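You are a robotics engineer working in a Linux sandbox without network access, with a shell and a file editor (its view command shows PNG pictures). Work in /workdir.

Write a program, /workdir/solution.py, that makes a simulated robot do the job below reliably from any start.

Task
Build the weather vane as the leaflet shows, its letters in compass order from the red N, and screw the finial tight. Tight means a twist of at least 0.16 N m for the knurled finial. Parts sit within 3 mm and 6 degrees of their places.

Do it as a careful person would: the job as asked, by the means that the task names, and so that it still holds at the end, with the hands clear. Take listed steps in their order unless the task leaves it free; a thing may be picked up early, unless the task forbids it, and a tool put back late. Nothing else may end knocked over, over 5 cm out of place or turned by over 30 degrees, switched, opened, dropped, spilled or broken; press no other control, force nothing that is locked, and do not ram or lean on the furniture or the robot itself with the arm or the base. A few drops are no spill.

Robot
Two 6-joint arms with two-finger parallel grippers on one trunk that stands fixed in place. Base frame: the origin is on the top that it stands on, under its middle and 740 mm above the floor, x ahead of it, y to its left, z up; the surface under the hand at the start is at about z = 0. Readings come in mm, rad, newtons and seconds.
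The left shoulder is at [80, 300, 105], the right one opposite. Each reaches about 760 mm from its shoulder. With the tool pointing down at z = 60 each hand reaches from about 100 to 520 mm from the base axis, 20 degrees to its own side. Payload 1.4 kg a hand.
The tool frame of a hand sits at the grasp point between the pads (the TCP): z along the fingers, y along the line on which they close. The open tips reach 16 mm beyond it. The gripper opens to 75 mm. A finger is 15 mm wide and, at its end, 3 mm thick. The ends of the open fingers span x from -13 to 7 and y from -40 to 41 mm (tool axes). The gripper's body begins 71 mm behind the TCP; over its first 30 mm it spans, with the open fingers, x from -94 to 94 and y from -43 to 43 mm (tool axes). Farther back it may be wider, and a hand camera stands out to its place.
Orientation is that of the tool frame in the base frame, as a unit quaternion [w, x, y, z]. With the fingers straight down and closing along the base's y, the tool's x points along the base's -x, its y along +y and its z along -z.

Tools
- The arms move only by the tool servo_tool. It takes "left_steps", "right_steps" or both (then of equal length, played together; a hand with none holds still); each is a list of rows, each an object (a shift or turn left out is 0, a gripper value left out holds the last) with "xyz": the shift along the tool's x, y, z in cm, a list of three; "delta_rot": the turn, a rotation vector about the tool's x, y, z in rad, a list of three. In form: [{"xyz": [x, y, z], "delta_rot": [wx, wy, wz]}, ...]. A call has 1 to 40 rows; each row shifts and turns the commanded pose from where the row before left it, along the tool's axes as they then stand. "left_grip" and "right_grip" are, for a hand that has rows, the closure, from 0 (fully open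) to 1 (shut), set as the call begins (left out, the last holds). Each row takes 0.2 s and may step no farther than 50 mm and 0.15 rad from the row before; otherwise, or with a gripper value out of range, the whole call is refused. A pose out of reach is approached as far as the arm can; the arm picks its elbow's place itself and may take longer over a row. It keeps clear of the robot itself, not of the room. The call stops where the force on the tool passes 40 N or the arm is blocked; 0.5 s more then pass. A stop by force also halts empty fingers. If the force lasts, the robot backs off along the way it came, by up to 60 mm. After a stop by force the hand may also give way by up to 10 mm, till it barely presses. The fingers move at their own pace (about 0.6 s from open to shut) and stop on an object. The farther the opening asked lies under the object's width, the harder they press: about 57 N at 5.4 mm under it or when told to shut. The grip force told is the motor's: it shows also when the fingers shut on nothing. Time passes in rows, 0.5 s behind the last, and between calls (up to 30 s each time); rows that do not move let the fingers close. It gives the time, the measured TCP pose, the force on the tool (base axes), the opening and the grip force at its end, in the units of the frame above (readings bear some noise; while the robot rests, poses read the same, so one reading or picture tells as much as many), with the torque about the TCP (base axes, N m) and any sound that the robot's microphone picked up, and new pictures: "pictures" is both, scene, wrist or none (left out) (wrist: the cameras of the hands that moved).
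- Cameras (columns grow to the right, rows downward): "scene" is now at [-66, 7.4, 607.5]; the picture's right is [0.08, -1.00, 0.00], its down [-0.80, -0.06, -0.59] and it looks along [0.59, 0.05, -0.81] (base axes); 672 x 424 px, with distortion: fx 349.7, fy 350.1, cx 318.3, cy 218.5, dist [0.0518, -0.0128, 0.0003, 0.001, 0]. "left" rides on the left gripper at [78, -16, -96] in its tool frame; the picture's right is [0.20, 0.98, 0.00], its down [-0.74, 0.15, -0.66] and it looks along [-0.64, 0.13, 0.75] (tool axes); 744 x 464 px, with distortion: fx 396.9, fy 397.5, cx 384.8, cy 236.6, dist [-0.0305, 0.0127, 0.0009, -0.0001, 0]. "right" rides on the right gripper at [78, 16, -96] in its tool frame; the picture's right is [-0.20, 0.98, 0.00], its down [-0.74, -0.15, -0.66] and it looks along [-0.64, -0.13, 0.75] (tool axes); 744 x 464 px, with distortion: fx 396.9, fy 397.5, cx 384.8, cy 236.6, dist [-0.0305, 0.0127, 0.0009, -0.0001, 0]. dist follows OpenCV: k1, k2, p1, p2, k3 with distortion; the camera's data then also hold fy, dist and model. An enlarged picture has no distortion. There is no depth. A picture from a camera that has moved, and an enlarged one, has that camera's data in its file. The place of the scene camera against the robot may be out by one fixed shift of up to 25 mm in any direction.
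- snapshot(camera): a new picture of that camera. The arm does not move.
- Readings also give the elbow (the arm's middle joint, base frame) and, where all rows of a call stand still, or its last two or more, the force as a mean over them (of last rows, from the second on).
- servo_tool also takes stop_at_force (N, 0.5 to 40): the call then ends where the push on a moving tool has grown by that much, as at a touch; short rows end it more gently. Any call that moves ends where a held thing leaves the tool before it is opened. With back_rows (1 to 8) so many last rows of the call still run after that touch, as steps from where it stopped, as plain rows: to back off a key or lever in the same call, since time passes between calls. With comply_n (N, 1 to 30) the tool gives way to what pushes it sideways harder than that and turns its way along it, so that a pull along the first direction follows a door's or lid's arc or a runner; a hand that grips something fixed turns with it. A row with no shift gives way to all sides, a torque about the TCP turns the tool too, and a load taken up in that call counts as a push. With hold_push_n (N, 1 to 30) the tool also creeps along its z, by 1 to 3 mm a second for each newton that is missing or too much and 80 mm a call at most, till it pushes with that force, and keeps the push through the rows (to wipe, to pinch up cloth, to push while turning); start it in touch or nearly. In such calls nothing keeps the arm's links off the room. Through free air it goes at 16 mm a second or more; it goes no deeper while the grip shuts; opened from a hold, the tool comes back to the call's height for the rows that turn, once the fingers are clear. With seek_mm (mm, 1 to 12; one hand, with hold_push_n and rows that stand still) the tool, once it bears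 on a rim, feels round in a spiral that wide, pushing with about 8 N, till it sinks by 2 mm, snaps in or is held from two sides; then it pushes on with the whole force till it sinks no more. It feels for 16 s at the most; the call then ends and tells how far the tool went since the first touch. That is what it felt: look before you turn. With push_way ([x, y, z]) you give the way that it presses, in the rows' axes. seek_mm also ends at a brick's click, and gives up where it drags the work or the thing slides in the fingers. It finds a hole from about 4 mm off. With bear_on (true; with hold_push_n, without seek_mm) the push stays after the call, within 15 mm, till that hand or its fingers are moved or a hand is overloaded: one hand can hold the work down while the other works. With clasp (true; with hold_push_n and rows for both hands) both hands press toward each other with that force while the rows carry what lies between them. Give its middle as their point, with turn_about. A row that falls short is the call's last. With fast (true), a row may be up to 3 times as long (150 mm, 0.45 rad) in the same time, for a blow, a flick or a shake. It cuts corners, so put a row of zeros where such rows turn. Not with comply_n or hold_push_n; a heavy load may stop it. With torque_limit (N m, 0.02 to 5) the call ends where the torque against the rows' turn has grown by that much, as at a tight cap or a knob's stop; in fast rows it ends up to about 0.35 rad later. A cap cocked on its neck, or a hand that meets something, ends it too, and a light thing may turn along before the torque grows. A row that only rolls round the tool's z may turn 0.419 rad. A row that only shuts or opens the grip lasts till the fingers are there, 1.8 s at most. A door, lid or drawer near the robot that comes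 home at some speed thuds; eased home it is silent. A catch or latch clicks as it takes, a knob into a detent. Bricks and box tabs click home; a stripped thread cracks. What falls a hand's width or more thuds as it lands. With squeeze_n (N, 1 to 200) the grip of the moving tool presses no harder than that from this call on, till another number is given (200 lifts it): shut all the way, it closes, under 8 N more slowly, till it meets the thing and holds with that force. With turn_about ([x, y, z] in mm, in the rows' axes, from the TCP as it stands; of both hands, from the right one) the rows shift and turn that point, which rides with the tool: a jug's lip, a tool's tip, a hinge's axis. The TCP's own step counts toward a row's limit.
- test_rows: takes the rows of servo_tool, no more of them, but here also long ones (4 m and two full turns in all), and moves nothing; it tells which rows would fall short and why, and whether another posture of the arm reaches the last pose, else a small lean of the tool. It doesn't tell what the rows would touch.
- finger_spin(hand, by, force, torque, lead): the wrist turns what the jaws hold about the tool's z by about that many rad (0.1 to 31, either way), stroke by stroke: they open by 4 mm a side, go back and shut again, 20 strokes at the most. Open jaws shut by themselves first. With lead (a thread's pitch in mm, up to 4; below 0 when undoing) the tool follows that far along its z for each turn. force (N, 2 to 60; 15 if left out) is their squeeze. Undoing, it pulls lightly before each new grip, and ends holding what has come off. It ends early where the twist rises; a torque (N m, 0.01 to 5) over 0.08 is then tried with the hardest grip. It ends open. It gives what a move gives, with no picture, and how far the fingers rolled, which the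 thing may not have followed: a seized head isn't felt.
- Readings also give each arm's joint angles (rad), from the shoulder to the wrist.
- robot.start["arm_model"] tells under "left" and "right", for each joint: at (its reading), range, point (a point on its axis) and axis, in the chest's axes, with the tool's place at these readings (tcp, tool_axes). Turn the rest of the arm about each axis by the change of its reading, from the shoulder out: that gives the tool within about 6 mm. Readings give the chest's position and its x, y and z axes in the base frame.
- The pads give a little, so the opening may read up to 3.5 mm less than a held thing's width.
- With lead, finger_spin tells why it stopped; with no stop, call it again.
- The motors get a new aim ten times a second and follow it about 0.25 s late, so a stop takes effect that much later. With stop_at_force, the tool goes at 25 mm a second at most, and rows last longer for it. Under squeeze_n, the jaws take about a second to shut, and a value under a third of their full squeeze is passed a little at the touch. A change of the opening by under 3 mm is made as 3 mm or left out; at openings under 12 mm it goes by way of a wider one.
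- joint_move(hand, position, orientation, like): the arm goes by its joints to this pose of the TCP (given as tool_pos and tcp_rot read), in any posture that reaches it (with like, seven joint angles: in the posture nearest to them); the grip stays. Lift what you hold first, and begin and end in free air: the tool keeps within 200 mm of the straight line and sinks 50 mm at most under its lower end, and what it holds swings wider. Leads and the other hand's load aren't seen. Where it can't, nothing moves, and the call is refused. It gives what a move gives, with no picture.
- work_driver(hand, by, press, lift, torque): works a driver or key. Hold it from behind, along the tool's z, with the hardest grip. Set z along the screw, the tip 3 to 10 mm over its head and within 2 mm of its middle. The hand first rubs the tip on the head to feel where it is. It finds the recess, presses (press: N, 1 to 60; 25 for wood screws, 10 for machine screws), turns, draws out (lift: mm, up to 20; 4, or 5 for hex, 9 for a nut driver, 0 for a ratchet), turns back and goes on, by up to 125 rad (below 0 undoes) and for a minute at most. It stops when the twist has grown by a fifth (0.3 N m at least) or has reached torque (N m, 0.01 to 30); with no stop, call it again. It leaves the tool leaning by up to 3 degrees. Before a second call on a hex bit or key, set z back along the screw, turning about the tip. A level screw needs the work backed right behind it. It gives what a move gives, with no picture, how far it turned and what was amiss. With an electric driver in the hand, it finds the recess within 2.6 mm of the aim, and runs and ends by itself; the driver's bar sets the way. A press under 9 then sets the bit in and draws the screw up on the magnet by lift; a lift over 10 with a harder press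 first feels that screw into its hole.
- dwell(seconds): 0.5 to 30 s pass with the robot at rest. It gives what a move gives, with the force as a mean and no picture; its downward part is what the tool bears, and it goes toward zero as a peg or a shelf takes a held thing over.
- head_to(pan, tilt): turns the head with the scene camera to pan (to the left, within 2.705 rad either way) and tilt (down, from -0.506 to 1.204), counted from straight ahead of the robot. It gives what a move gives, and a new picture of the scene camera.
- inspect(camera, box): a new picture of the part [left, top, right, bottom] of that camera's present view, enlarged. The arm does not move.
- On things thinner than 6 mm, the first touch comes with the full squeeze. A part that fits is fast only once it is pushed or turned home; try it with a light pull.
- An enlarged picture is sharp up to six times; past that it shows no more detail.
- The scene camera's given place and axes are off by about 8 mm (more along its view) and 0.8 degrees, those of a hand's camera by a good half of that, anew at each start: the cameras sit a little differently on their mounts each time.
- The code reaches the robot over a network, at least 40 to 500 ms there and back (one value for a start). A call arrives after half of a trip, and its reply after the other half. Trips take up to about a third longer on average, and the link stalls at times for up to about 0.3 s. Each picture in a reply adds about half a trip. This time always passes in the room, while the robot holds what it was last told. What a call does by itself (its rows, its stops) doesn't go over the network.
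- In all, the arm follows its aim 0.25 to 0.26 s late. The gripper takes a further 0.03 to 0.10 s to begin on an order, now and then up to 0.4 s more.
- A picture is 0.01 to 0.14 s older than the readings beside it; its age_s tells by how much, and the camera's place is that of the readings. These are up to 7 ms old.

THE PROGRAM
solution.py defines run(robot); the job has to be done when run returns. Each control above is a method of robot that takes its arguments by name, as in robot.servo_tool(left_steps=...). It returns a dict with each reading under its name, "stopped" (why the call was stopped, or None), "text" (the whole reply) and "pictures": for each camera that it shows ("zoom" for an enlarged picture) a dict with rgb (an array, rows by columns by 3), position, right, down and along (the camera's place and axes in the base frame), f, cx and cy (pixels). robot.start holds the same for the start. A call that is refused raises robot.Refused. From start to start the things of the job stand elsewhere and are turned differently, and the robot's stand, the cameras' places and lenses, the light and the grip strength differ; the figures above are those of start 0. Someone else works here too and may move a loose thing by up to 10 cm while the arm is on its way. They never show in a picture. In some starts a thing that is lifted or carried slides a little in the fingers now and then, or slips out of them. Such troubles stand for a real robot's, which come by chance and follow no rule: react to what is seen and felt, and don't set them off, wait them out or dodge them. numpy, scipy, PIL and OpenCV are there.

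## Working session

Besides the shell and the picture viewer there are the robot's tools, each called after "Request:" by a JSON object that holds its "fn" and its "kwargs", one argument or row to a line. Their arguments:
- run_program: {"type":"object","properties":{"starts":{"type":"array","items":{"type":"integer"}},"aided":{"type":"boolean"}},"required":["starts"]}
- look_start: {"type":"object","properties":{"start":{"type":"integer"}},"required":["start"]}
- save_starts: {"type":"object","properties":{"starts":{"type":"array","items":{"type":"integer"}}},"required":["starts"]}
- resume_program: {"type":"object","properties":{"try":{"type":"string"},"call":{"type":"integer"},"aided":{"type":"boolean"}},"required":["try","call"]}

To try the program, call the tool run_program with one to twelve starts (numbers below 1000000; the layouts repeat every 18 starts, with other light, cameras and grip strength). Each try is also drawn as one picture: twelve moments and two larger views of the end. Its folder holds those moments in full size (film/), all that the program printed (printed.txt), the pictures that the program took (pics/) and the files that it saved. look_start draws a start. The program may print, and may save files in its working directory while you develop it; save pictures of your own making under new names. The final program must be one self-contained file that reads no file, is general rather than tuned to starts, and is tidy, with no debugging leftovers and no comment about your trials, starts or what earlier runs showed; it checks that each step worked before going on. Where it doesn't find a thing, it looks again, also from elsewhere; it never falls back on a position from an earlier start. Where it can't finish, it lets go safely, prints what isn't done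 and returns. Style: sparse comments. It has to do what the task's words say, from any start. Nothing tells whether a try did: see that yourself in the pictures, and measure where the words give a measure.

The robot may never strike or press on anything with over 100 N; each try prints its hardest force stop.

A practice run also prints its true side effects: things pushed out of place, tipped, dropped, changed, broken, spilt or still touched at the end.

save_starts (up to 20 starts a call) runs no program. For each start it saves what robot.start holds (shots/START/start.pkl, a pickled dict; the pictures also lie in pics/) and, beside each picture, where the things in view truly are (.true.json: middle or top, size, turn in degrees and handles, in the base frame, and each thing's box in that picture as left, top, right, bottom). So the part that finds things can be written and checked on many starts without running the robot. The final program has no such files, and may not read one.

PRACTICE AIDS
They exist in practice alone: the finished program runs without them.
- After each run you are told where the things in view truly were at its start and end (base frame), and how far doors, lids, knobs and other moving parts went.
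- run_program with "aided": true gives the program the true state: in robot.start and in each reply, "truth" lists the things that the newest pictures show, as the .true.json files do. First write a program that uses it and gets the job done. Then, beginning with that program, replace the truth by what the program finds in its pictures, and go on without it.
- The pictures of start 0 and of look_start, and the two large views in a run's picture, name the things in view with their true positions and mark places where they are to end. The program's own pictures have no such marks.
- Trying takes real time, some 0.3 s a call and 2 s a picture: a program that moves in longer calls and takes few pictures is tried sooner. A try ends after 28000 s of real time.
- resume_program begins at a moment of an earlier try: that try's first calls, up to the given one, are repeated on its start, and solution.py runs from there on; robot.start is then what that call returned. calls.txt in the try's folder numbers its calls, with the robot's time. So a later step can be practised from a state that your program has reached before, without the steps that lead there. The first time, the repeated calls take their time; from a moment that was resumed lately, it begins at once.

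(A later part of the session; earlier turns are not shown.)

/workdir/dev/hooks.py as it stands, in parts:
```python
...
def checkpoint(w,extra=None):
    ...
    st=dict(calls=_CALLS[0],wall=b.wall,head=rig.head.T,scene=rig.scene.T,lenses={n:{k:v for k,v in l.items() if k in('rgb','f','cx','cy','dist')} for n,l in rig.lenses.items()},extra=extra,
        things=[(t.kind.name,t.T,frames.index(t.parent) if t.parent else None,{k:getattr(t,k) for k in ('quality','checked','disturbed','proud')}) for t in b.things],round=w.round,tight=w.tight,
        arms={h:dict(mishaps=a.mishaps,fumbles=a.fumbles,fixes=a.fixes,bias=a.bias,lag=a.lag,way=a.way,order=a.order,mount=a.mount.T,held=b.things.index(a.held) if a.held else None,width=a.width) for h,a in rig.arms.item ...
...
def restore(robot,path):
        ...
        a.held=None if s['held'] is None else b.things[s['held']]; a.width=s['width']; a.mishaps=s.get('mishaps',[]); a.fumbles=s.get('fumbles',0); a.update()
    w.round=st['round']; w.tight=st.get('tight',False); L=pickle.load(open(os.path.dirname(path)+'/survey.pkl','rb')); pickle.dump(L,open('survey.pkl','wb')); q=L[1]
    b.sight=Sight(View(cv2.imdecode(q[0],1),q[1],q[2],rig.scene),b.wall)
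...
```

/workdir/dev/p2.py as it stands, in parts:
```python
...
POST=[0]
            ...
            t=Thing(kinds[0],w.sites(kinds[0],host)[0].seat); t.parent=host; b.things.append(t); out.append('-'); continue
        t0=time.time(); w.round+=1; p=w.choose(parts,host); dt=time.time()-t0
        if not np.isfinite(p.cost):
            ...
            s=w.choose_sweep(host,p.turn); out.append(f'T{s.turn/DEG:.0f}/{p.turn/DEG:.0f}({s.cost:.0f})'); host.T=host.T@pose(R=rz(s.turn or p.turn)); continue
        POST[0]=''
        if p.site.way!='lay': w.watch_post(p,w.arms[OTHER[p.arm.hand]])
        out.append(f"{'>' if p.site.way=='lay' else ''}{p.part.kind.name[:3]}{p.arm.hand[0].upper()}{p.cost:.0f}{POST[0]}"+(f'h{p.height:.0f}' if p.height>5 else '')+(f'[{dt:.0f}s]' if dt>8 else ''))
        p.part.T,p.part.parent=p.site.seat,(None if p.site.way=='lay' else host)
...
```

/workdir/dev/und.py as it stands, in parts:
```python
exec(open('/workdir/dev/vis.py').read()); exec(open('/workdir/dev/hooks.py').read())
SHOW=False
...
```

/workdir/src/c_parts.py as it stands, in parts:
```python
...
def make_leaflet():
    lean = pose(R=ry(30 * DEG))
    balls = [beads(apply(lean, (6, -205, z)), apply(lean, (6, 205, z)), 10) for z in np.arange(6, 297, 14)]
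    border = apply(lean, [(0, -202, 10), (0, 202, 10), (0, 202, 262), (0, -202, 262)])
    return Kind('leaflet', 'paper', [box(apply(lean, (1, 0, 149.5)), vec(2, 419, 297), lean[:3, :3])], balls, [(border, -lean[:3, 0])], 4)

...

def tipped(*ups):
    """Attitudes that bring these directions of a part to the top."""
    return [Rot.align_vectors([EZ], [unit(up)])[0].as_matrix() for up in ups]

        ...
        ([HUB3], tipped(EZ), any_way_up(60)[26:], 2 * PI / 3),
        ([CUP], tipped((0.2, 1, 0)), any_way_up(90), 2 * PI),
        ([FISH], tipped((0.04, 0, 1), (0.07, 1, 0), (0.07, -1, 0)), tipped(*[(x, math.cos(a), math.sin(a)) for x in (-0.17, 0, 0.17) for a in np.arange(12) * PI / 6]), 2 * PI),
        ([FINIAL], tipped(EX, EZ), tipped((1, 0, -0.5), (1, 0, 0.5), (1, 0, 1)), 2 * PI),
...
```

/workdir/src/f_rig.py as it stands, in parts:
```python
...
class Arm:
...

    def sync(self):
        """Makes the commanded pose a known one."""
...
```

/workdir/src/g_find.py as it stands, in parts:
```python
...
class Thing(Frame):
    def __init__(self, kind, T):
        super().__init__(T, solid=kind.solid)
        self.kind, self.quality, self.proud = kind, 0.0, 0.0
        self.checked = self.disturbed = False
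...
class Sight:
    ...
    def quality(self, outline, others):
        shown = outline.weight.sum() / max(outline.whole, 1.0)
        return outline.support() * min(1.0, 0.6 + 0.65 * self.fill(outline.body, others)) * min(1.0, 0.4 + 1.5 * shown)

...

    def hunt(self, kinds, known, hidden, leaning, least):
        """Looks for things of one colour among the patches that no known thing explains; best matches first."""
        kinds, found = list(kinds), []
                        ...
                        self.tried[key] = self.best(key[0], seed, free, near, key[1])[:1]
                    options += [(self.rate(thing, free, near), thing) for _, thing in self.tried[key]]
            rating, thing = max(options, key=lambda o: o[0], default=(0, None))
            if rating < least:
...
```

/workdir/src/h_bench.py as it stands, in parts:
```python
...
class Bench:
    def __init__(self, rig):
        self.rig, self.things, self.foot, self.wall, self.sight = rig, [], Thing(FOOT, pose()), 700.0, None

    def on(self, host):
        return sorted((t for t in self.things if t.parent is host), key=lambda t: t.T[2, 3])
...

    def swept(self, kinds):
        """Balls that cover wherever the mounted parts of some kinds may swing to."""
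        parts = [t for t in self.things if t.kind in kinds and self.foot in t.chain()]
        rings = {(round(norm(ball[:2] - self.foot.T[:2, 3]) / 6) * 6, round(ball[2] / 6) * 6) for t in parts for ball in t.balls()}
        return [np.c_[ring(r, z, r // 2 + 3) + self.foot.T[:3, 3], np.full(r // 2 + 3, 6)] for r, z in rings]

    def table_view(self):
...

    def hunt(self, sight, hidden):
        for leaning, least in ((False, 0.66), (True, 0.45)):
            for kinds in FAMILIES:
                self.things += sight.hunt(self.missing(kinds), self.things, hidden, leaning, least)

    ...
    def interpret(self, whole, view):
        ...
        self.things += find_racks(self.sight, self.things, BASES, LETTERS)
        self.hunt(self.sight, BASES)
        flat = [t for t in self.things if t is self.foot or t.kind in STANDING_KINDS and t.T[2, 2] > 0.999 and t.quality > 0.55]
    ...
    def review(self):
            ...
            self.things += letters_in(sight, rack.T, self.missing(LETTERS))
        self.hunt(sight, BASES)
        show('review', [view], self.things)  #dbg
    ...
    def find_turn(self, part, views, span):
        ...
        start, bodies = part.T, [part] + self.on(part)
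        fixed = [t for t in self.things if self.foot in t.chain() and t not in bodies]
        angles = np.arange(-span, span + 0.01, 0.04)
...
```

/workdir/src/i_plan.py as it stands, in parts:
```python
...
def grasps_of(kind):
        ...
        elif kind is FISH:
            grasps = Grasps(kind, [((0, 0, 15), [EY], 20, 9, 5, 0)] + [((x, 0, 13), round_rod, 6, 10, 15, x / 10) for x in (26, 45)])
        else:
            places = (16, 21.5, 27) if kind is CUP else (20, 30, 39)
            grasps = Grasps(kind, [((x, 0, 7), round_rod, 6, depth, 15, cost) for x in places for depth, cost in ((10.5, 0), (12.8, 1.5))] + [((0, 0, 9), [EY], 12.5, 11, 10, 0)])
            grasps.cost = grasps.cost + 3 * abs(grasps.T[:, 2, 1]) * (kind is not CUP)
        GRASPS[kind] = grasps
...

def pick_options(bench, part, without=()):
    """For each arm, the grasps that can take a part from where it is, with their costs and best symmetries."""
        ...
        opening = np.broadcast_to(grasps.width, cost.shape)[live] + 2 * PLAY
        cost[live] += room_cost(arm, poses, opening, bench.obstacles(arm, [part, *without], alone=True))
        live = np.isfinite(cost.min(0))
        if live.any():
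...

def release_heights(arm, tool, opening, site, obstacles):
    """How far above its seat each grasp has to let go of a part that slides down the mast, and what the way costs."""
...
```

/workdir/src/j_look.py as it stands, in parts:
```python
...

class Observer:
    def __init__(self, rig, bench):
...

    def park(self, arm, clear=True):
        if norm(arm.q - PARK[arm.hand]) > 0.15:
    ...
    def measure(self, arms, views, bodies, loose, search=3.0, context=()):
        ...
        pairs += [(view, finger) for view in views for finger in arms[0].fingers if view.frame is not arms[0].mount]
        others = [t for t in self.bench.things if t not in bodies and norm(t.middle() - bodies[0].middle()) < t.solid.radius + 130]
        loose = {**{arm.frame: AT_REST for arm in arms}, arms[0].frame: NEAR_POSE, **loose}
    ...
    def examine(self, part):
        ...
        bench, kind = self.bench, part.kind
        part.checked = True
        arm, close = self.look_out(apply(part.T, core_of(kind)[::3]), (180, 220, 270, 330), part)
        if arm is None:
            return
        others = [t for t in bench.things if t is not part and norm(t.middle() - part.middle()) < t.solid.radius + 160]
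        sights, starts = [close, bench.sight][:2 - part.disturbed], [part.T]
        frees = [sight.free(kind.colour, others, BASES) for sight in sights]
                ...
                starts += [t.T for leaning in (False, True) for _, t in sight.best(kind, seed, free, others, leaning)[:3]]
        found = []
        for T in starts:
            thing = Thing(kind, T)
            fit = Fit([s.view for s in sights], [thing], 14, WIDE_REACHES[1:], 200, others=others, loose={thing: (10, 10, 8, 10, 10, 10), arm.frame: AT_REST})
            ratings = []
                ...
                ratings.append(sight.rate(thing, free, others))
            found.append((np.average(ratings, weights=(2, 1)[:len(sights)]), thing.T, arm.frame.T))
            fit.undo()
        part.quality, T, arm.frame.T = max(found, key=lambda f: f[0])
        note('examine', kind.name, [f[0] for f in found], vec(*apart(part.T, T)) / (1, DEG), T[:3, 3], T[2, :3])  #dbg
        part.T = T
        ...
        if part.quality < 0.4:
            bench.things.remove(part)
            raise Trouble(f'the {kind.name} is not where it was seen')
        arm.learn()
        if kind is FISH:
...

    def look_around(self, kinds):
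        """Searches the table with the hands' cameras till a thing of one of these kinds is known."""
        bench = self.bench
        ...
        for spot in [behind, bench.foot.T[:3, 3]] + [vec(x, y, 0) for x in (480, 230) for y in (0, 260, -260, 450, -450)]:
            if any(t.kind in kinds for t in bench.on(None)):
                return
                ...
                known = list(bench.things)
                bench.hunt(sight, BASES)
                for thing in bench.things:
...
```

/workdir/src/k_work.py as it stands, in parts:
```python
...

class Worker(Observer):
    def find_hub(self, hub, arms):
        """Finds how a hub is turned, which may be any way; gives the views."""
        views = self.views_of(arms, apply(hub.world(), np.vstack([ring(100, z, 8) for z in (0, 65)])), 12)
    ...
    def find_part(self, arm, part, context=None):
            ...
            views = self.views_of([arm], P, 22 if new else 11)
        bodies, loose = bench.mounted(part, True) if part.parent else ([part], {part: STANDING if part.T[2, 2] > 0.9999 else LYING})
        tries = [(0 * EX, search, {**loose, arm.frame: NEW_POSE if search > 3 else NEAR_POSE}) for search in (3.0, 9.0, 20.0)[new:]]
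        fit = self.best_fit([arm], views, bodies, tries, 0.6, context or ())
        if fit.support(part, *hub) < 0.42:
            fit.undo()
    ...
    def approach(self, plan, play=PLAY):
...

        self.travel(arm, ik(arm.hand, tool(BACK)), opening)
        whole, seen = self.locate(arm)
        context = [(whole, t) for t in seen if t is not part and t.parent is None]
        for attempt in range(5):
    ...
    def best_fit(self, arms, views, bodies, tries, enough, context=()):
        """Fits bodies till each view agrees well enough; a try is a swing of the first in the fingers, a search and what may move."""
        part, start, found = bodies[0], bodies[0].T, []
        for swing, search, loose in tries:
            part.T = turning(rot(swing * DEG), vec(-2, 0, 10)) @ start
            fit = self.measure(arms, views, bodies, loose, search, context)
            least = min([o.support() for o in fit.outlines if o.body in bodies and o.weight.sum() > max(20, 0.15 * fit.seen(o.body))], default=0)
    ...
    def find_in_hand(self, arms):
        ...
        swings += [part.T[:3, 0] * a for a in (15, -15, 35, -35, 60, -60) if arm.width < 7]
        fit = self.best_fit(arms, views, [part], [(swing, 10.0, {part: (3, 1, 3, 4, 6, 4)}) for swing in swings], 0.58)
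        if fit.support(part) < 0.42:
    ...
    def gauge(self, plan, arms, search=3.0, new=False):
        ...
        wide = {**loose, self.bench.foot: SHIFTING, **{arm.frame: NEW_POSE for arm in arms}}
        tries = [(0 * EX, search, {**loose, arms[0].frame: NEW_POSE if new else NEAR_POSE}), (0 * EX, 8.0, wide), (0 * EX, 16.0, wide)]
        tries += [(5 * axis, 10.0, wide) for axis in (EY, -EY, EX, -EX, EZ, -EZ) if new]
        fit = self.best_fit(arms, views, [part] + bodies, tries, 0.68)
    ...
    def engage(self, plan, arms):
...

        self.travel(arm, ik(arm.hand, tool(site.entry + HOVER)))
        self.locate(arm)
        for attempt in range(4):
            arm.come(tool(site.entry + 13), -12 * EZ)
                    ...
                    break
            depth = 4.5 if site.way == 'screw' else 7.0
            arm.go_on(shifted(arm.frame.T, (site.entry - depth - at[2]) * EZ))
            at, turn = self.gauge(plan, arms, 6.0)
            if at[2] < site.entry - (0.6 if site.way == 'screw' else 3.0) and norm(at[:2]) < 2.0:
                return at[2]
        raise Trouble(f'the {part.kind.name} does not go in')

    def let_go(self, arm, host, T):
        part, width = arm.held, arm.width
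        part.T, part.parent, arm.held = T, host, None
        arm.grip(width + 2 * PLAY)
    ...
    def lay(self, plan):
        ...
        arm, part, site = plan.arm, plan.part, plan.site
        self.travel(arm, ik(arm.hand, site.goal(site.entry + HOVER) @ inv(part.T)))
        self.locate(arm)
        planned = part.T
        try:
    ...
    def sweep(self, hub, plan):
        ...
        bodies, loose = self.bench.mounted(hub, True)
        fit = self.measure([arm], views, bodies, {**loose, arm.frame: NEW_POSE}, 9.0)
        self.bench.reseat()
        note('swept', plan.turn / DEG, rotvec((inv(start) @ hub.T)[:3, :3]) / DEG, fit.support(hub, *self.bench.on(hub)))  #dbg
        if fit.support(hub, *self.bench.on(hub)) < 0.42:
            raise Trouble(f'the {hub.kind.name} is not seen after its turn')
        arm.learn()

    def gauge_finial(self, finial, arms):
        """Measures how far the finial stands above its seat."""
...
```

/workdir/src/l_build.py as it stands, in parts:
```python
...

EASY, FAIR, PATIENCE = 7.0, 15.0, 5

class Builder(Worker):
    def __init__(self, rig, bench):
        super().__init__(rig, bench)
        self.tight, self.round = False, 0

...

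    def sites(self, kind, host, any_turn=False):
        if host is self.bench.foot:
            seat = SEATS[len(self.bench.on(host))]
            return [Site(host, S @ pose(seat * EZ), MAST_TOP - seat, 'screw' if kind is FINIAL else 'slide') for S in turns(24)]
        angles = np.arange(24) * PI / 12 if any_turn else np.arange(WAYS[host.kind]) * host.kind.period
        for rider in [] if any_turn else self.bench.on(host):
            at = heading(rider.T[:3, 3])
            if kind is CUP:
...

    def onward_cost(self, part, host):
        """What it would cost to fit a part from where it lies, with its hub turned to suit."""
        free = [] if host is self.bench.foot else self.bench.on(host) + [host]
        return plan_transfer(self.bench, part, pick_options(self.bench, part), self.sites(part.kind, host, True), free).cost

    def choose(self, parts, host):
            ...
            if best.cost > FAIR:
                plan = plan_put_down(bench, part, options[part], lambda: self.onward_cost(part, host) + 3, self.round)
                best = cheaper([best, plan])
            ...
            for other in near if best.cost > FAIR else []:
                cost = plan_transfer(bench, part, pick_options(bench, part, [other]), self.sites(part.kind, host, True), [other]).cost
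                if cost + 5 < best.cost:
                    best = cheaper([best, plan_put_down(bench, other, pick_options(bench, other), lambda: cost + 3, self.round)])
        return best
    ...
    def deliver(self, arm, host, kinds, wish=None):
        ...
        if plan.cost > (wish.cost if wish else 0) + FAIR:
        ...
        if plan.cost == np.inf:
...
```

View /tmp/m.png

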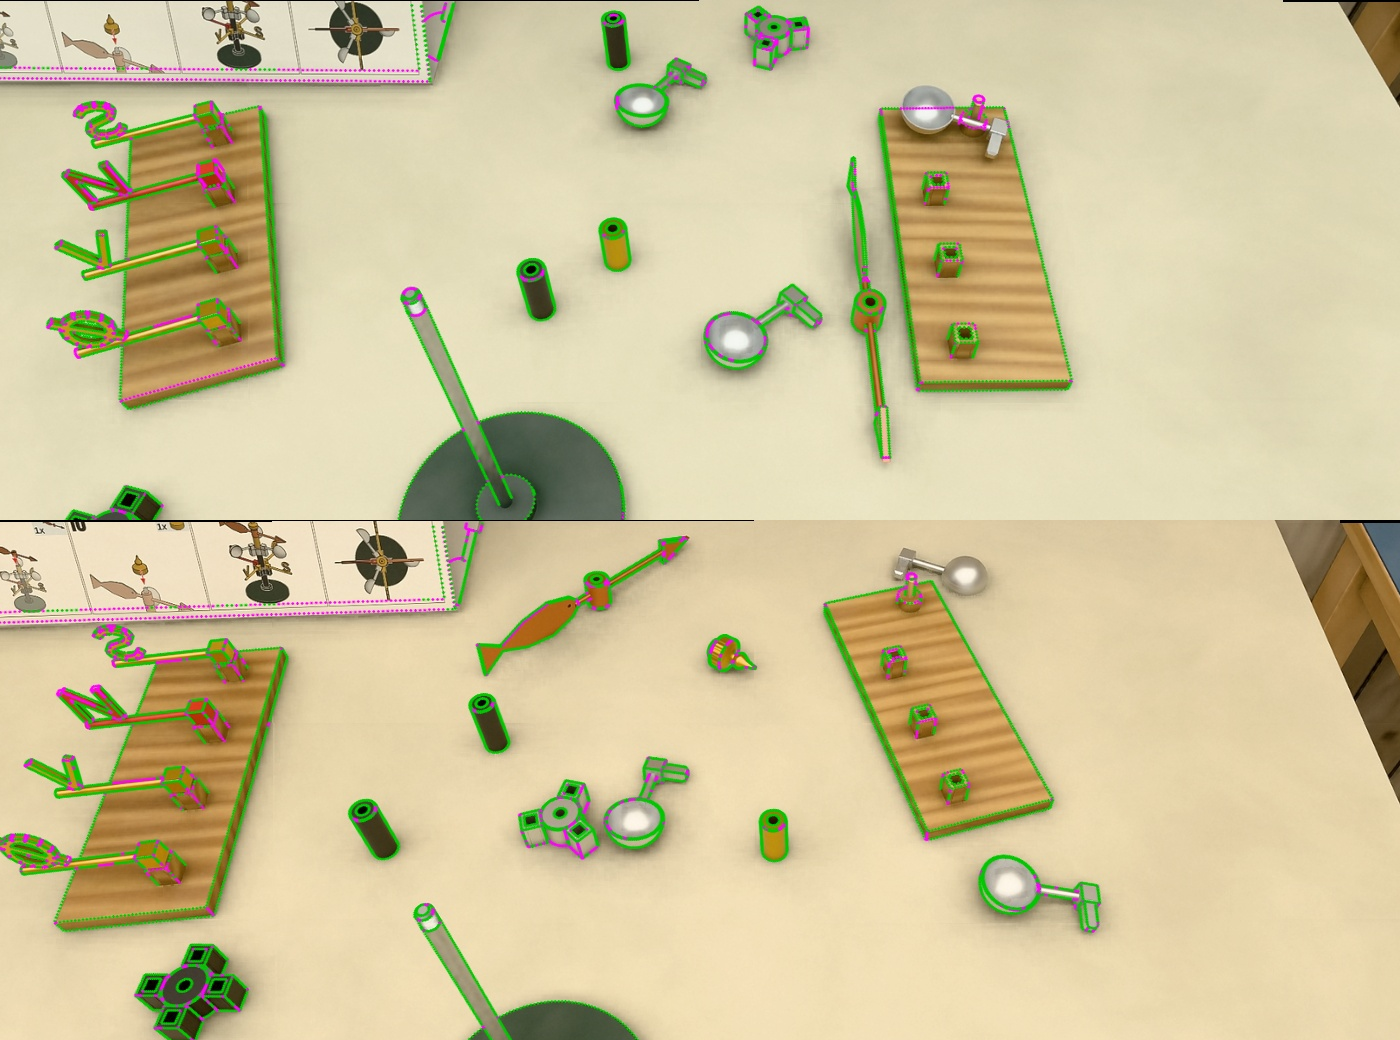

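```bash
cd /workdir && cat > /tmp/e.py <<'EOF'
exec(open('/workdir/dev/sub.py').read())
sub('c','''for z in np.arange(6, 297, 14)]
''','''for z in np.arange(6, 297, 14)]
    balls += [beads(apply(lean, (8, y, z)), (150, y, z * 0.866), 12) for y in (-198, 198) for z in np.arange(12, 290, 18)]
''')
sub('g','''        shown = outline.weight.sum() / max(outline.whole, 1.0)
''','''        framed = self.view.inside(self.view.project(apply(outline.body.world(), core_of(outline.body.kind)))).mean()
        shown = framed * outline.weight.sum() / max(outline.whole, 1.0)
''')
EOF
python3 /tmp/e.py; dev/par.sh dev/d4.py 2 7 12 16; python3 - <<'EOF'
import cv2,numpy as np
ims=[cv2.imread(f'/tmp/d_{k}.jpg') for k in (2,7)]
ims=[i[:600,500:1900] for i in ims]
cv2.imwrite('/tmp/m.png',np.vstack(ims))
EOF
```

```text
2 18 18s cam3 wind c q0.60 e134 tilt83/65 | MISS wind c[360, -206]t65
12 18 20s cam2 
7 18 15s cam3 wind c q0.50 e28 tilt70/90 | MISS wind c[398, -421]t90
16 18 14s cam2 Traceback (most recent call last):
  File "<stdin>", line 4, in <module>
    return _nx.concatenate(arrs, 0, dtype=dtype, casting=casting)
           ~~~~~~~~~~~~~~~^^^^^^^^^^^^^^^^^^^^^^^^^^^^^^^^^^^^^^^
ValueError: all the input array dimensions except for the concatenation axis must match exactly, but along dimension 1, the array at index 0 has size 1367 and the array at index 1 has size 1400
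```

View /tmp/m.png

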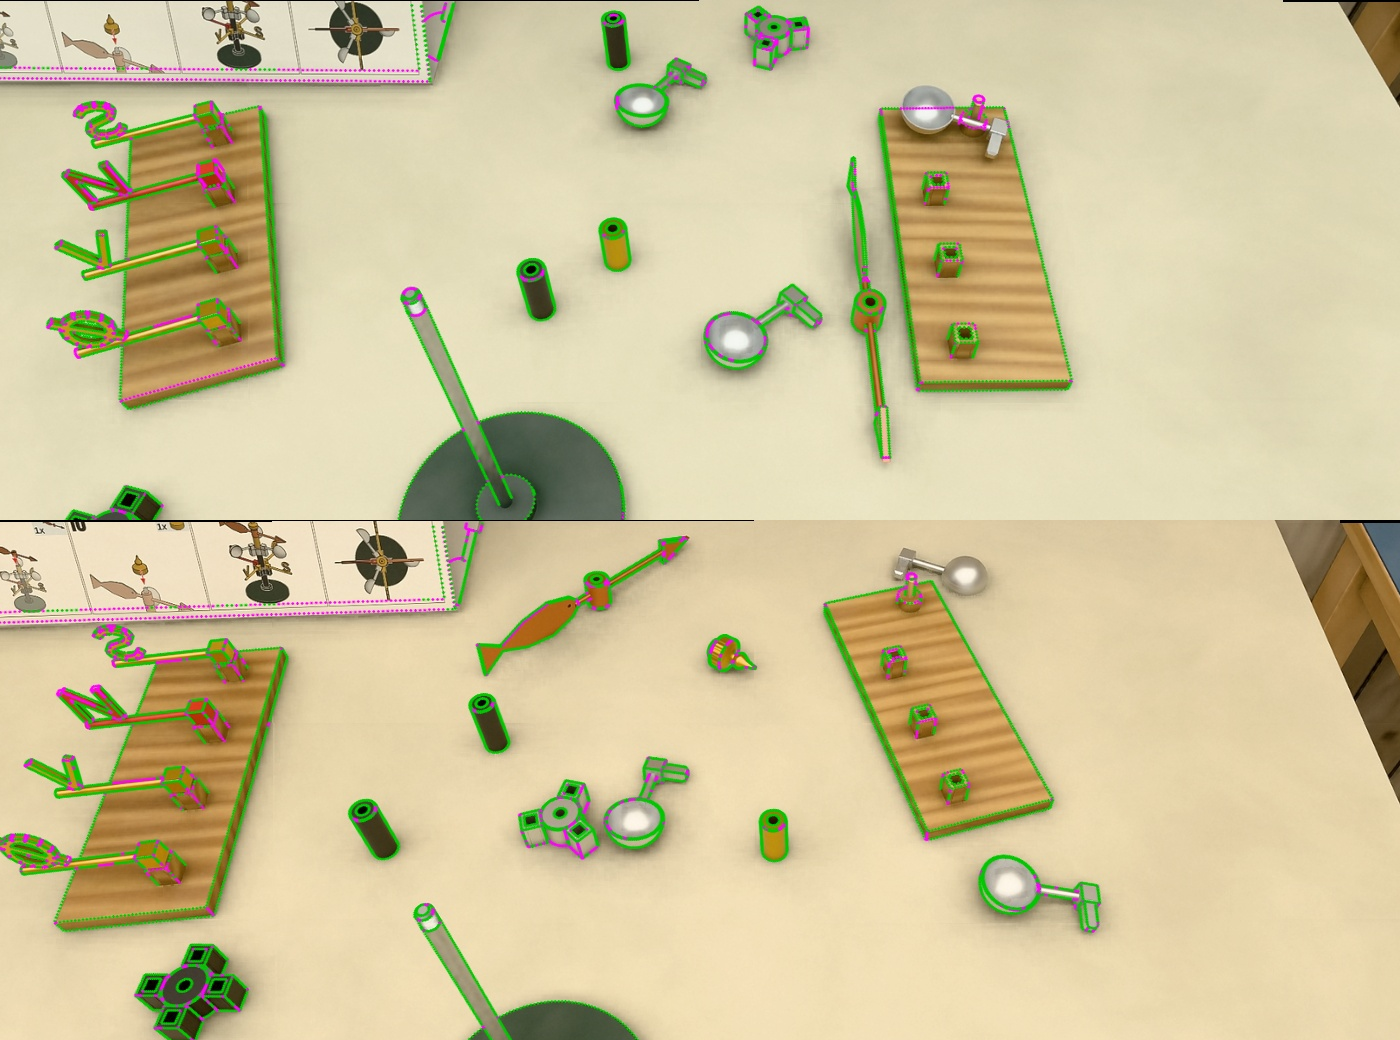

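```bash
cd /workdir && python3 - <<'EOF'
import cv2,numpy as np
ims=[cv2.imread(f'/tmp/d_{k}.jpg') for k in (2,7)]
ims=[i[50:450,900:1700] for i in ims]
cv2.imwrite('/tmp/m.png',np.hstack(ims))
EOF
```

```text
(no output)
```

View /tmp/m.png

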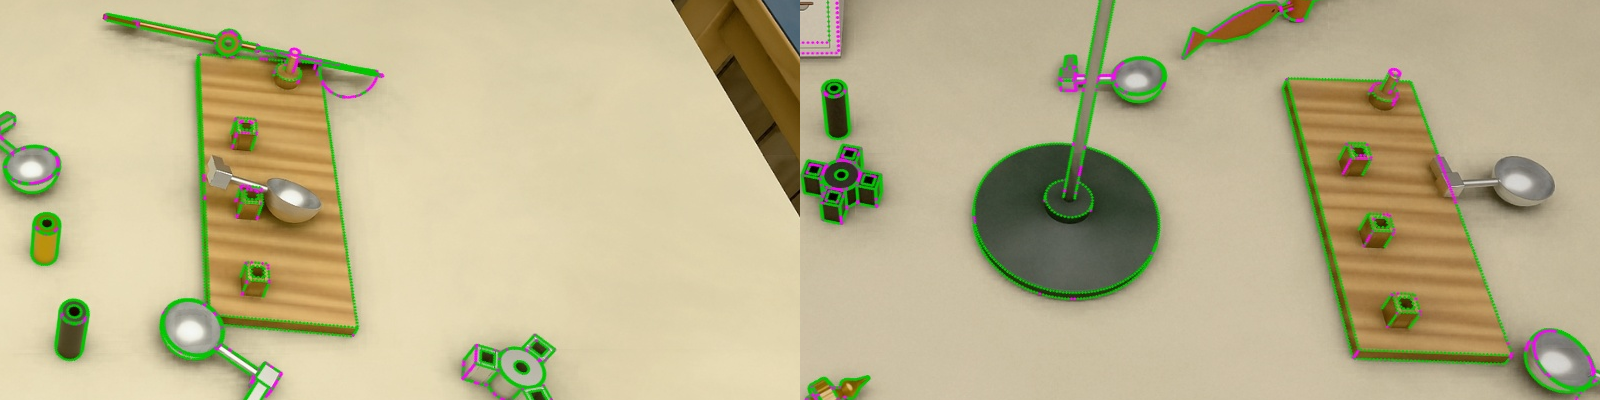

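```bash
cd /workdir && cat > /tmp/e.py <<'EOF'
exec(open('/workdir/dev/sub.py').read())
# rests
sub('c',"([CUP], tipped((0.2, 1, 0)), any_way_up(90), 2 * PI),","([CUP], tipped((0.2, 1, 0), (-0.04, -1, 0)), any_way_up(90), 2 * PI),")
sub('c',"tipped((0.04, 0, 1), (0.07, 1, 0), (0.07, -1, 0)),","tipped((0.04, 0, 1), (0.04, 0, -1), (0.07, 1, 0), (0.07, -1, 0)),")
sub('c','''

def tipped(*ups):''','''PARTS = [*STACK, *LETTERS, CUP, CUP, CUP]


def tipped(*ups):''')
# ghosts
sub('g','''    def hunt(self, kinds, known, hidden, leaning, least):
        """Looks for things of one colour among the patches that no known thing explains; best matches first."""''',
'''    def hunt(self, kinds, known, hidden, leaning, least, ghosts=()):
        """Looks for things of one colour among the patches that no known thing explains; ghosts are finds that proved false."""''')
sub('g','''                    options += [(self.rate(thing, free, near), thing) for _, thing in self.tried[key]]''',
'''                    options += [(self.rate(thing, free, near), thing) for _, thing in self.tried[key]
                                if not any(g.kind is thing.kind and norm(g.middle() - thing.middle()) < 25 for g in ghosts)]''')
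sub('h','''pose()), 700.0, None
''','''pose()), 700.0, None
        self.ghosts = []
''')
sub('h',"sight.hunt(self.missing(kinds), self.things, hidden, leaning, least)","sight.hunt(self.missing(kinds), self.things, BASES, leaning, least, self.ghosts * (sight is self.sight))")
sub('h',"def hunt(self, sight, hidden):","def hunt(self, sight):")
sub('h',"self.hunt(self.sight, BASES)","self.hunt(self.sight)")
sub('h',"self.hunt(sight, BASES)","self.hunt(sight)")
sub('j',"bench.hunt(sight, BASES)","bench.hunt(sight)")
# swept
sub('h','''    def swept(self, kinds):
        """Balls that cover wherever the mounted parts of some kinds may swing to."""
        parts = [t for t in self.things if t.kind in kinds and self.foot in t.chain()]
        rings = {(round(norm(ball[:2] - self.foot.T[:2, 3]) / 6) * 6, round(ball[2] / 6) * 6) for t in parts for ball in t.balls()}
        return [np.c_[ring(r, z, r // 2 + 3) + self.foot.T[:3, 3], np.full(r // 2 + 3, 6)] for r, z in rings]
''','''    def fitted(self):
        return [t for t in self.things if t is not self.foot and self.foot in t.chain()]

    def seat_of(self, kind):
        """Where the next part of a kind sits on the foot, apart from its turn about the mast."""
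        if kind not in STACK:
            return pose(SEATS[STACK.index(HUB3 if kind is CUP else HUB4)] * EZ) @ SOCKET
        return pose(SEATS[STACK.index(kind, min(2, len(self.on(self.foot))) * (kind is LONG_SLEEVE))] * EZ)

    def swept(self, kinds, to_come=False):
        """Balls that cover wherever parts of some kinds may swing to on the vane: the fitted ones, or also those to come."""
        kinds = set(kinds) if to_come else set(kinds) & {t.kind for t in self.fitted()}
        rings = {(round(norm(P[:2]) / 7) * 7, round(P[2] / 7) * 7) for kind in kinds for P in apply(self.seat_of(kind), kind.balls[:, :3])}
        return [np.c_[ring(r, z, r // 2 + 3) + self.foot.T[:3, 3], np.full(r // 2 + 3, 6)] for r, z in rings]
''')
sub('h',"fixed = [t for t in self.things if self.foot in t.chain() and t not in bodies]","fixed = [t for t in [self.foot] + self.fitted() if t not in bodies]")
# grasps
sub('i',"for x in (26, 45)])","for x in (26, 45, 64)])")
sub('i','''            grasps = Grasps(kind, [((x, 0, 7), round_rod, 6, depth, 15, cost) for x in places for depth, cost in ((10.5, 0), (12.8, 1.5))] + [((0, 0, 9), [EY], 12.5, 11, 10, 0)])
''','''            families = [((x, 0, 7), round_rod, 6, depth, 15, cost) for x in places for depth, cost in ((10.5, 0), (12.8, 1.5))]
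            families += [((0, 0, 9), [EY], 12.5, 11, 10, 0), ((0, 0, -11), [EX, EY], 8, 12.5, 15, 5)]
            families += [((56.8, 0.5, 7), [ry(a * DEG) @ EZ for a in (-40, -20, 0, 20, 40)], 41.6, 12.5, 10, 7)] * (kind is CUP)
            grasps = Grasps(kind, families)
''')
sub('i',"def pick_options(bench, part, without=()):","def pick_options(bench, part, without=(), extra=()):")
sub('i',"bench.obstacles(arm, [part, *without], alone=True))\n        live = np.isfinite(cost.min(0))","bench.obstacles(arm, [part, *without], True, extra))\n        live = np.isfinite(cost.min(0))")
sub('i','''def release_heights(''','''def pick_cost(options):
    return min([costs.min() for _, _, _, costs, _ in options], default=np.inf)


def release_heights(''')
# look
sub('j',"others = [t for t in self.bench.things if t not in bodies and norm(t.middle() - bodies[0].middle()) < t.solid.radius + 130]","others = [t for t in self.bench.things if t not in bodies]")
sub('j','''    def park(self, arm, clear=True):''','''    def arrive(self, arm, T, away, opening=None):
        """Takes a hand to T and locates it. Where that is narrow, it first stops short, along the vector away, and locates it there."""
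        Q = ik(arm.hand, shifted(T, np.arange(4)[:, None] * 20 * away))
        room = self.bench.obstacles(arm, alone=True).of_arm(arm.hand, Q, opening or arm.opening, arm.load())
        k = np.argmax(np.minimum(room, 16) - np.arange(4) - 50 * (arm.margin(Q) < 0.05))
        self.rig.aim = arm, Q[0]
        if room[0] < -2 or arm.margin(Q[0]) < 0.01:
            raise Trouble(f'the {arm.hand} arm has no room where it has to go')
        self.travel(arm, Q[k], opening)
        if k:
            self.locate(arm)
            arm.come(T, -20 * k * away, 60)
        return self.locate(arm)

    def park(self, arm, clear=True):''')
sub('j','''        others = [t for t in bench.things if t is not part and norm(t.middle() - part.middle()) < t.solid.radius + 160]
        sights''','''        others = [t for t in bench.things if t is not part and (t.parent or norm(t.middle() - part.middle()) < t.solid.radius + 160)]
        sights''')
sub('j','''        found = []
        for T in starts:
            thing = Thing(kind, T)
''','''
        def rated(T):
            thing = Thing(kind, T)
''')
sub('j','''            found.append((np.average(ratings, weights=(2, 1)[:len(sights)]), thing.T, arm.frame.T))
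            fit.undo()
        part.quality, T, arm.frame.T = max(found, key=lambda f: f[0])
''','''            result = np.average(ratings, weights=(2, 1)[:len(sights)]), thing.T, arm.frame.T
            fit.undo()
            return result

        found = [rated(T) for T in starts]
        for _ in range(2):
            rating, T, _ = max(found, key=lambda f: f[0])
            found += [rated(T @ S) for S in rocked(kind, (13, 28))] if 0.25 < rating < 0.62 else []
        part.quality, T, arm.frame.T = max(found, key=lambda f: f[0])
''')
sub('j','''            bench.things.remove(part)
            raise''','''            bench.things.remove(part)
            bench.ghosts = bench.ghosts[-2:] + [seen]
            raise''')
sub('j',"        part.checked = True\n        arm, close","        part.checked, seen = True, Thing(kind, part.T)\n        arm, close")
sub('j','''class Observer:''','''def rocked(kind, angles):
    """Turns of a part about its own axes, by some degrees either way, that leave most of its edges near their places."""
    return [turning(rot(axis * angle * DEG), kind.solid.P.mean(0)) for angle in angles for axis in (EY, -EY, EX, -EX, EZ, -EZ)]


class Observer:''')
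sub('j','''    def look_around(self, kinds):
        """Searches the table with the hands' cameras till a thing of one of these kinds is known."""''','''    def look_around(self):
        """Searches the table with the hands' cameras till all parts are known."""''')
sub('j',"            if any(t.kind in kinds for t in bench.on(None)):","            if not bench.missing(PARTS):")
# work
sub('k','''        tries = [(0 * EX, search, {**loose, arm.frame: NEW_POSE if search > 3 else NEAR_POSE}) for search in (3.0, 9.0, 20.0)[new:]]
        fit = self.best_fit([arm], views, bodies, tries, 0.6, context or ())
''','''        tries = [(part.T, search, {**loose, arm.frame: NEW_POSE if search > 3 else NEAR_POSE}) for search in (3.0, 9.0, 20.0)[new:]]
        if new and loose[part] is LYING:
            tries += [(part.T @ S, 9.0, tries[0][2]) for S in rocked(part.kind, [12])]
        fit = self.best_fit([arm], views, bodies, tries, 0.72 if new else 0.6, context or ())
''')
sub('k',"        bodies, loose = bench.mounted(part, True) if","        bodies, loose = bench.mounted(part, True) if")
sub('k','''        self.travel(arm, ik(arm.hand, tool(BACK)), opening)
        whole, seen = self.locate(arm)
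''','''        whole, seen = self.arrive(arm, tool(BACK), -tool(0)[:3, 2], opening)
''')
sub('k','''a try is a swing of the first in the fingers, a search and what may move."""''','''a try is a pose of the first, a search and what may move."""''')
sub('k','''        for swing, search, loose in tries:
            part.T = turning(rot(swing * DEG), vec(-2, 0, 10)) @ start
''','''        for part.T, search, loose in tries:
''')
sub('k',"[(swing, 10.0, {part: (3, 1, 3, 4, 6, 4)}) for swing in swings]","[(swung(part, swing), 10.0, {part: (3, 1, 3, 4, 6, 4)}) for swing in swings]")
sub('k',"tries = [(0 * EX, search, {**loose, arms[0].frame: NEW_POSE if new else NEAR_POSE}), (0 * EX, 8.0, wide), (0 * EX, 16.0, wide)]","tries = [(part.T, search, {**loose, arms[0].frame: NEW_POSE if new else NEAR_POSE}), (part.T, 8.0, wide), (part.T, 16.0, wide)]")
sub('k',"tries += [(5 * axis, 10.0, wide)","tries += [(swung(part, 5 * axis), 10.0, wide)")
sub('k','''

class Worker(Observer):''','''

def swung(part, degrees):
    """The pose of a held part after a turn between the finger tips."""
    return turning(rot(degrees * DEG), vec(-2, 0, 10)) @ part.T


class Worker(Observer):''')
sub('k','''        self.travel(arm, ik(arm.hand, tool(site.entry + HOVER)))
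        self.locate(arm)
        for attempt in range(4):''','''        self.arrive(arm, tool(site.entry + HOVER), EZ)
        depth, enough = (4.5, 0.6) if site.way == 'screw' else (7.0, 3.0)
        for attempt in range(4):''')
sub('k','''            depth = 4.5 if site.way == 'screw' else 7.0
            arm.go_on(shifted(arm.frame.T, (site.entry - depth - at[2]) * EZ))
            at, turn = self.gauge(plan, arms, 6.0)
            if at[2] < site.entry - (0.6 if site.way == 'screw' else 3.0) and norm(at[:2]) < 2.0:
                return at[2]
''','''            arm.go_on(shifted(arm.frame.T, (site.entry - depth - at[2]) * EZ))
            for shake in (1.1, 1.3, None):
                at, turn = self.gauge(plan, arms, 6.0)
                if at[2] < site.entry - enough and norm(at[:2]) < 2.0:
                    return at[2]
                if not shake or norm(at[:2]) > 3.0:
                    break
                arm.shake_to(tool(site.entry - depth), shake)
''')
sub('k','''        self.travel(arm, ik(arm.hand, site.goal(site.entry + HOVER) @ inv(part.T)))
        self.locate(arm)
''','''        self.arrive(arm, site.goal(site.entry + HOVER) @ inv(part.T), EZ)
''')
sub('k','''        fit = self.measure([arm], views, bodies, {**loose, arm.frame: NEW_POSE}, 9.0)
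        self.bench.reseat()
        note('swept', plan.turn / DEG, rotvec((inv(start) @ hub.T)[:3, :3]) / DEG, fit.support(hub, *self.bench.on(hub)))  #dbg
        if fit.support(hub, *self.bench.on(hub)) < 0.42:
            raise Trouble(f'the {hub.kind.name} is not seen after its turn')
        arm.learn()
''','''        fit = self.measure([arm], views, bodies, {**loose, arm.frame: NEW_POSE}, 9.0)
        note('swept', plan.turn / DEG, rotvec((inv(start) @ hub.T)[:3, :3]) / DEG, fit.support(hub, *self.bench.on(hub)))  #dbg
        if fit.support(hub, *self.bench.on(hub)) < 0.42:
            fit.undo()
            raise Trouble(f'the {hub.kind.name} is not seen after its turn')
        arm.learn()
        self.bench.reseat()
''')
sub('f','''    def sync(self):''','''    def shake_to(self, T, force):
        """Rocks each joint through its friction about a pose, so that a part that bears on a chamfer can follow it."""
        change = ik(self.hand, T) - self.q
        middle, half = (self.lag[1] + self.lag[-1]) / 2, (self.lag[1] - self.lag[-1]) / 2
        swings = np.sin(np.arange(1, 19)[:, None] * vec(0.7, 0.9, 1.1, 0.8, 1.0, 0.6)) * 1.3 * self.way
        self.way = np.where(change > 0, 1, -1)
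        self.send(self.rows(self.read + change + middle + half * np.vstack([force * swings.clip(-1, 1), self.way])))

    def sync(self):''')
# build
sub('l',"self.tight, self.round = False, 0","self.tight, self.searched, self.round = False, False, 0")
sub('l','''    def sites(self, kind, host, any_turn=False):
        if host is self.bench.foot:
            seat = SEATS[len(self.bench.on(host))]
            return [Site(host, S @ pose(seat * EZ), MAST_TOP - seat, 'screw' if kind is FINIAL else 'slide') for S in turns(24)]
        angles = np.arange(24) * PI / 12 if any_turn else np.arange(WAYS[host.kind]) * host.kind.period
        for rider in [] if any_turn else self.bench.on(host):
''','''    def sites(self, kind, host):
        """Where a part of a kind may go on a host; on the foot, that is with any turn about the mast."""
        if host is self.bench.foot:
            seat = self.bench.seat_of(kind)
            entry, way = (MAST_TOP - seat[2, 3], 'screw' if kind is FINIAL else 'slide') if kind in STACK else (PEG, 'peg')
            return [Site(host, S @ seat, entry, way) for S in turns(24)]
        angles = np.arange(WAYS[host.kind]) * host.kind.period
        for rider in self.bench.on(host):
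''')
sub('l','''    def onward_cost(self, part, host):
        """What it would cost to fit a part from where it lies, with its hub turned to suit."""
        free = [] if host is self.bench.foot else self.bench.on(host) + [host]
        return plan_transfer(self.bench, part, pick_options(self.bench, part), self.sites(part.kind, host, True), free).cost
''','''    def overhang(self, kind):
        """What will stand out from the vane by the time that a part of a kind is taken."""
        level = self.bench.seat_of(kind)[2, 3]
        return self.bench.swept([k for k in (CUP, *LETTERS) if self.bench.seat_of(k)[2, 3] <= level and kind not in LETTERS], True)

    def onward_cost(self, part, without=(), early=False):
        """What it would cost to fit a part from where it lies, with its hub turned to suit."""
        bench, kind = self.bench, part.kind
        free = [t for t in bench.fitted() if kind not in STACK and any(s.kind is (HUB3 if kind is CUP else HUB4) for s in t.chain())]
        options = pick_options(bench, part, without, self.overhang(kind) if early else ())
        return plan_transfer(bench, part, options, self.sites(kind, bench.foot), [*free, *without]).cost

    def clearing(self, kinds):
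        """The move, if any is needed, that takes a later part from where the growing vane would shut it in."""
        bench = self.bench
        for part in [t for t in bench.on(None) if t.kind in PARTS and t.kind not in kinds and t.clearings < 2]:
            later = pick_cost(pick_options(bench, part, extra=self.overhang(part.kind)))
            options = pick_options(bench, part) if later > 5.5 else []
            if pick_cost(options) + 1.5 < later:
                plan = plan_put_down(bench, part, options, lambda: self.onward_cost(part, early=True), self.round)
                if plan.cost < np.inf:
                    return plan
        return None
''')
sub('l',"lambda: self.onward_cost(part, host) + 3, self.round)","lambda: self.onward_cost(part) + 3, self.round)")
sub('l',"cost = plan_transfer(bench, part, pick_options(bench, part, [other]), self.sites(part.kind, host, True), [other]).cost","cost = self.onward_cost(part, [other])")
sub('l',"best = cheaper([best, plan_put_down(bench, other, pick_options(bench, other), lambda: cost + 3, self.round)])",
"best = cheaper([best, plan_put_down(bench, other, pick_options(bench, other), lambda: cost + 3 + self.risk(other), self.round)])")
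sub('l','''    def clearing(self, kinds):''','''    def risk(self, part):
        """What it will cost to pick a part up once the vane has grown."""
        return pick_cost(pick_options(self.bench, part, extra=self.overhang(part.kind)))

    def clearing(self, kinds):''')
sub('l',"later = pick_cost(pick_options(bench, part, extra=self.overhang(part.kind)))\n","later = self.risk(part)\n")
sub('l',"lambda: 8 + min(40, self.onward_cost(part, host) * (part.kind in kinds)), self.round)","lambda: 8 + min(40, self.onward_cost(part, early=True)), self.round)")
sub('l','''        self.look_around(kinds)
        parts = [t for t in bench.on(None) if t.kind in kinds]
        if not parts:
            raise Trouble(f'the {kinds[0].name} is not found')
        for part in parts:
            if not part.checked:
                self.examine(part)
                return True
        plan = self.choose(parts, host)
''','''        for part in bench.on(None):
            if part.kind in PARTS and not part.checked:
                self.examine(part)
                return True
        parts = [t for t in bench.on(None) if t.kind in kinds]
        if bench.missing(PARTS) and not (parts and self.searched):
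            self.searched = True
            self.look_around()
            if not any(t.kind in kinds for t in bench.on(None)):
                raise Trouble(f'the {kinds[0].name} is not found')
            return True
        plan = host is not bench.foot and self.clearing(kinds) or self.choose(parts, host)
''')
sub('l','''        elif not plan.part.checked:
            self.examine(plan.part)
        else:
''','''        else:
            plan.part.clearings += plan.part.kind not in kinds
''')
sub('l',"count = sum(self.bench.foot in t.chain() for t in self.bench.things)","count = len(self.bench.fitted())")
sub('l','''        bench = builder.bench
        fitted = [t.kind for t in bench.things if t is not bench.foot and bench.foot in t.chain()]
        undone = Counter([*STACK, *LETTERS, CUP, CUP, CUP]) - Counter(fitted)
''','''        undone = Counter(PARTS) - Counter(t.kind for t in builder.bench.fitted())
''')
sub('l',"EASY, FAIR, PATIENCE = 7.0, 15.0, 5","EASY, FAIR, PATIENCE = 7.0, 15.0, 8")
sub('g',"self.kind, self.quality, self.proud = kind, 0.0, 0.0","self.kind, self.quality, self.proud, self.clearings = kind, 0.0, 0.0, 0")
sub('dev/hooks.py',"('quality','checked','disturbed','proud')","('quality','checked','disturbed','proud','clearings')")
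sub('dev/hooks.py',"w.tight=st.get('tight',False);","w.tight=st.get('tight',False); w.searched=True;")
sub('dev/p2.py',"p=w.choose(parts,host);","p=host is not b.foot and w.clearing(kinds) or w.choose(parts,host);")
sub('dev/p2.py',"        POST[0]=''\n","        POST[0]=''; p.part.clearings+=p.part.kind not in kinds\n")
sub('dev/p2.py',"{POST[0]}\"","{'!' if POST[0]=='wNONE' else ''}\"")
EOF
python3 /tmp/e.py && time dev/par.sh dev/p2.py $(seq 0 17) | sort -n
```

```text
0 [395.  93.] 50s lonR7! >fouR24 fouL9! >braL3[9s] easL5 T68/135(5) T75/75(2) wesL4 T90/90(2) norL4 T-90/-135(2) T-45/-45(2) souL4 lonR4!h14 thrL6 winR8 winL11! T-45/-45(5) winR10 braL2! fisR10 finR14 | l 9.0 90deg lean50
1 [382.  16.] 43s lonR7 fouR9 >winL10 >fisL28 >fisR16 easL4 T52/105(6) T60/60(2) wesL4 T90/90(2) norL4 T-90/-135(2) T-45/-45(2) souL4 lonL3h14 thrR5 winR10 T45/45(4) winL8 >winR20 T110/165(8) T30/30(5) winL10 braL2 fisR7 finL14 | l 9.4 96deg lean50
2 [220.  79.] 31s lonR7! fouR9! >finL14 wesL3 norL5 T75/150(5) T75/75(6) souL5 easL7 lonR3!h14 >thrR14 thrR6! winR9 winL10 winR11! braR3! fisR9! finR8! | r 9.0 90deg lean50
3 [335.  31.] 27s lonR7! >fouR17 fouL9 T-30/-30(5) wesL4 norL4 T-105/-105(6) souL6 T30/45(2) easL6 lonL3h14 >thrL12 thrR5! winL8! winR11! T80/120(7) winL13! braL3 fisR15 - | r 9.0 90deg lean50
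4 [ 519. -133.] 31s lonR7 fouR9 >winR16 easL2 T-90/-90(7) norL2 T-90/-90(7) wesL2 T-90/-90(7) souL2 lonR3h14 thrR6 winR9 T30/30(5) winL8 T-80/-120(5) winR12 braR3 fisR7 finR17 | r 10.4 78deg lean50
5 [342.  32.] 42s lonR7 fouR10! >braL3[10s] wesL2 norL5 souL7 T-75/-75(2) easL5 lonL4h14 thrL8! winR9 T-30/-30(5) winR10 >fisR15 T90/135(7) T45/45(5) winR12! braR2 fisR5 >finR15 finR6 | l 8.9 96deg lean50
6 [235. -16.] 36s lonL7 fouR10 >thrR10 wesL2 T-40/-60(5) souL2 T-52/-105(2) T-40/-60(6) easL2 T-70/-105(3) norL4 lonR3h14 thrR6 T45/45(7) winR12 T-75/-75(7) winR13 >winR20 T-68/-135(10) T-75/-75(5) winR10 braR3 fisR15h13 finR8 | l 9.1 96deg lean50
7 [ 376. -103.] 30s lonR7 fouR9! >winR11 souL5 T30/30(2) wesL4 norL7 T-90/-90(2) easL7 lonR3h14 thrL6! winR3 winL9 T60/120(7) T60/60(6) winR10 braR2 fisR6 >finL14 finL6 | r 9.0 96deg lean50
8 [291.  97.] 54s lonR7 >fouL18 fouL9! >braL3[8s] >thrL9 >winR11 >winR13 easL8 T80/120(5) T45/45(2) wesL5 T90/90(7) norL5 T-60/-120(3) T-60/-60(2) souL5 lonL3h14 thrL5 winR9! winR11 T-100/-150(8) T-45/-45(5) winR10 braL2! fisR9 finL7! | l 9.6 84deg lean50
9 [154.  72.] 45s lonR7! fouR9! >winR13 easL4 T68/135(8) T60/60(5) wesL4 T90/90(9) norL4 T-60/-120(3) T-60/-60(10) souL4 lonR4!h14 thrR6! T-30/-45(5) winR10 T45/45(4) winL14 >winR20 >winL18 T40/60(6) winR10! braR4! fisR19!h13 >finL26 finL9 | l 11.5 78deg lean50
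10 [195.  18.] 42s lonL7 >fouL18 fouL10 >winR12 norL1 T38/75(2) easL5 T80/120(6) T45/45(7) souL1 T60/90(4) wesL3 lonR3h14 thrR5 winL8 T30/45(5) winR10! T60/60(6) winL9! >braL7 braL3 fisR5 >finR16 finR7! | r 9.5 84deg lean50
11 [356.  38.] 45s lonL7 fouR9! >thrL9 >fisR6 >finR15 easL6 T-80/-120(5) T-30/-30(2) wesL5 T30/30(2) norL5 T-90/-135(3) T-45/-45(2) souL6 lonL3h14 thrL5 winR12 >winR18[10s] winL9 >winR18 winR10 braR14 fisL4! finR5 | l 8.9 96deg lean50
12 [184. 118.] 35s lonR7! >fouL16 fouR9! easL5 norL6 T45/45(6) souL5 T70/105(8) wesL6 lonR3!h14 thrR5! >braR14[8s] T30/45(5) winR13! >fisR16 T-52/-105(5) T-30/-45(9) T-15/-15(8) winR11! >winR22 T-60/-90(16) winR12! braR3! fisR5! finR6! | r 9.5 84deg lean50
13 [308. 105.] 28s lonR7 fouR11h53 >finL13 norL7 T30/30(5) T45/45(2) souL5 easL8 T90/90(8) wesL5 lonL3h14 >thrR13 thrL5 winR9! T-70/-105(7) winR11! >fisR13 T-100/-150(5) T-45/-45(7) winR11! braR3 fisR5! finR8! | l 9.5 90deg lean50
14 [ 251. -113.] 41s lonL7! fouL9! >finL13 souL5! T40/60(3) T30/30(4) wesL6! norL5 T82/165(6) T50/75(2) T20/30(4) easL6! >lonR8 lonL3!h14 thrL6! winR13 T-45/-45(5) winR11 >fisR16 >winR20 >fisR16 >winL17 T60/90(5) winL11! braR12 fisR7 finL10! | l 9.3 90deg lean50
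15 [550. -86.] 41s lonR8 >fisR19 fouR14 easL1 T70/105(2) T30/30(2) souL2 T60/90(2) T30/30(2) wesL2 T30/30(2) norL5 >lonL9 lonR6 >thrR22 thrR12 winR9 >winR15 winR11 T45/135(6) T60/90(6) T30/30(7) winR17 braR8 fisR7 finL6 | r 13.4 78deg lean60
16 [139. 137.] 38s lonR7! >fouL16 fouR9! >fisL10 easL5 T45/135(6) T0/90(inf) wesL4 T60/90(10) norL5 T-80/-120(10) T-45/-45(3) souL4 lonR3!h14 >thrL13 thrR5! T40/60(7) T0/15(inf) winR11! >winR19 T0/-105(inf) winR9! NONE:wind  braR4! fisR6! NONE:finia | r 12.8 60deg lean50
17 [243.  -8.] 28s lonR7 fouL9 >finR11 wesL5 norL5 T30/30(2) easL5 T90/90(8) souL4 lonR3!h14 thrR5 winR11 T-60/-60(6) winR10 >winR19 winL13 braR3 NONE:fish  finR5 | l 9.0 90deg lean50
real	5m59.884s
user	11m21.560s
sys	0m0.862s
```

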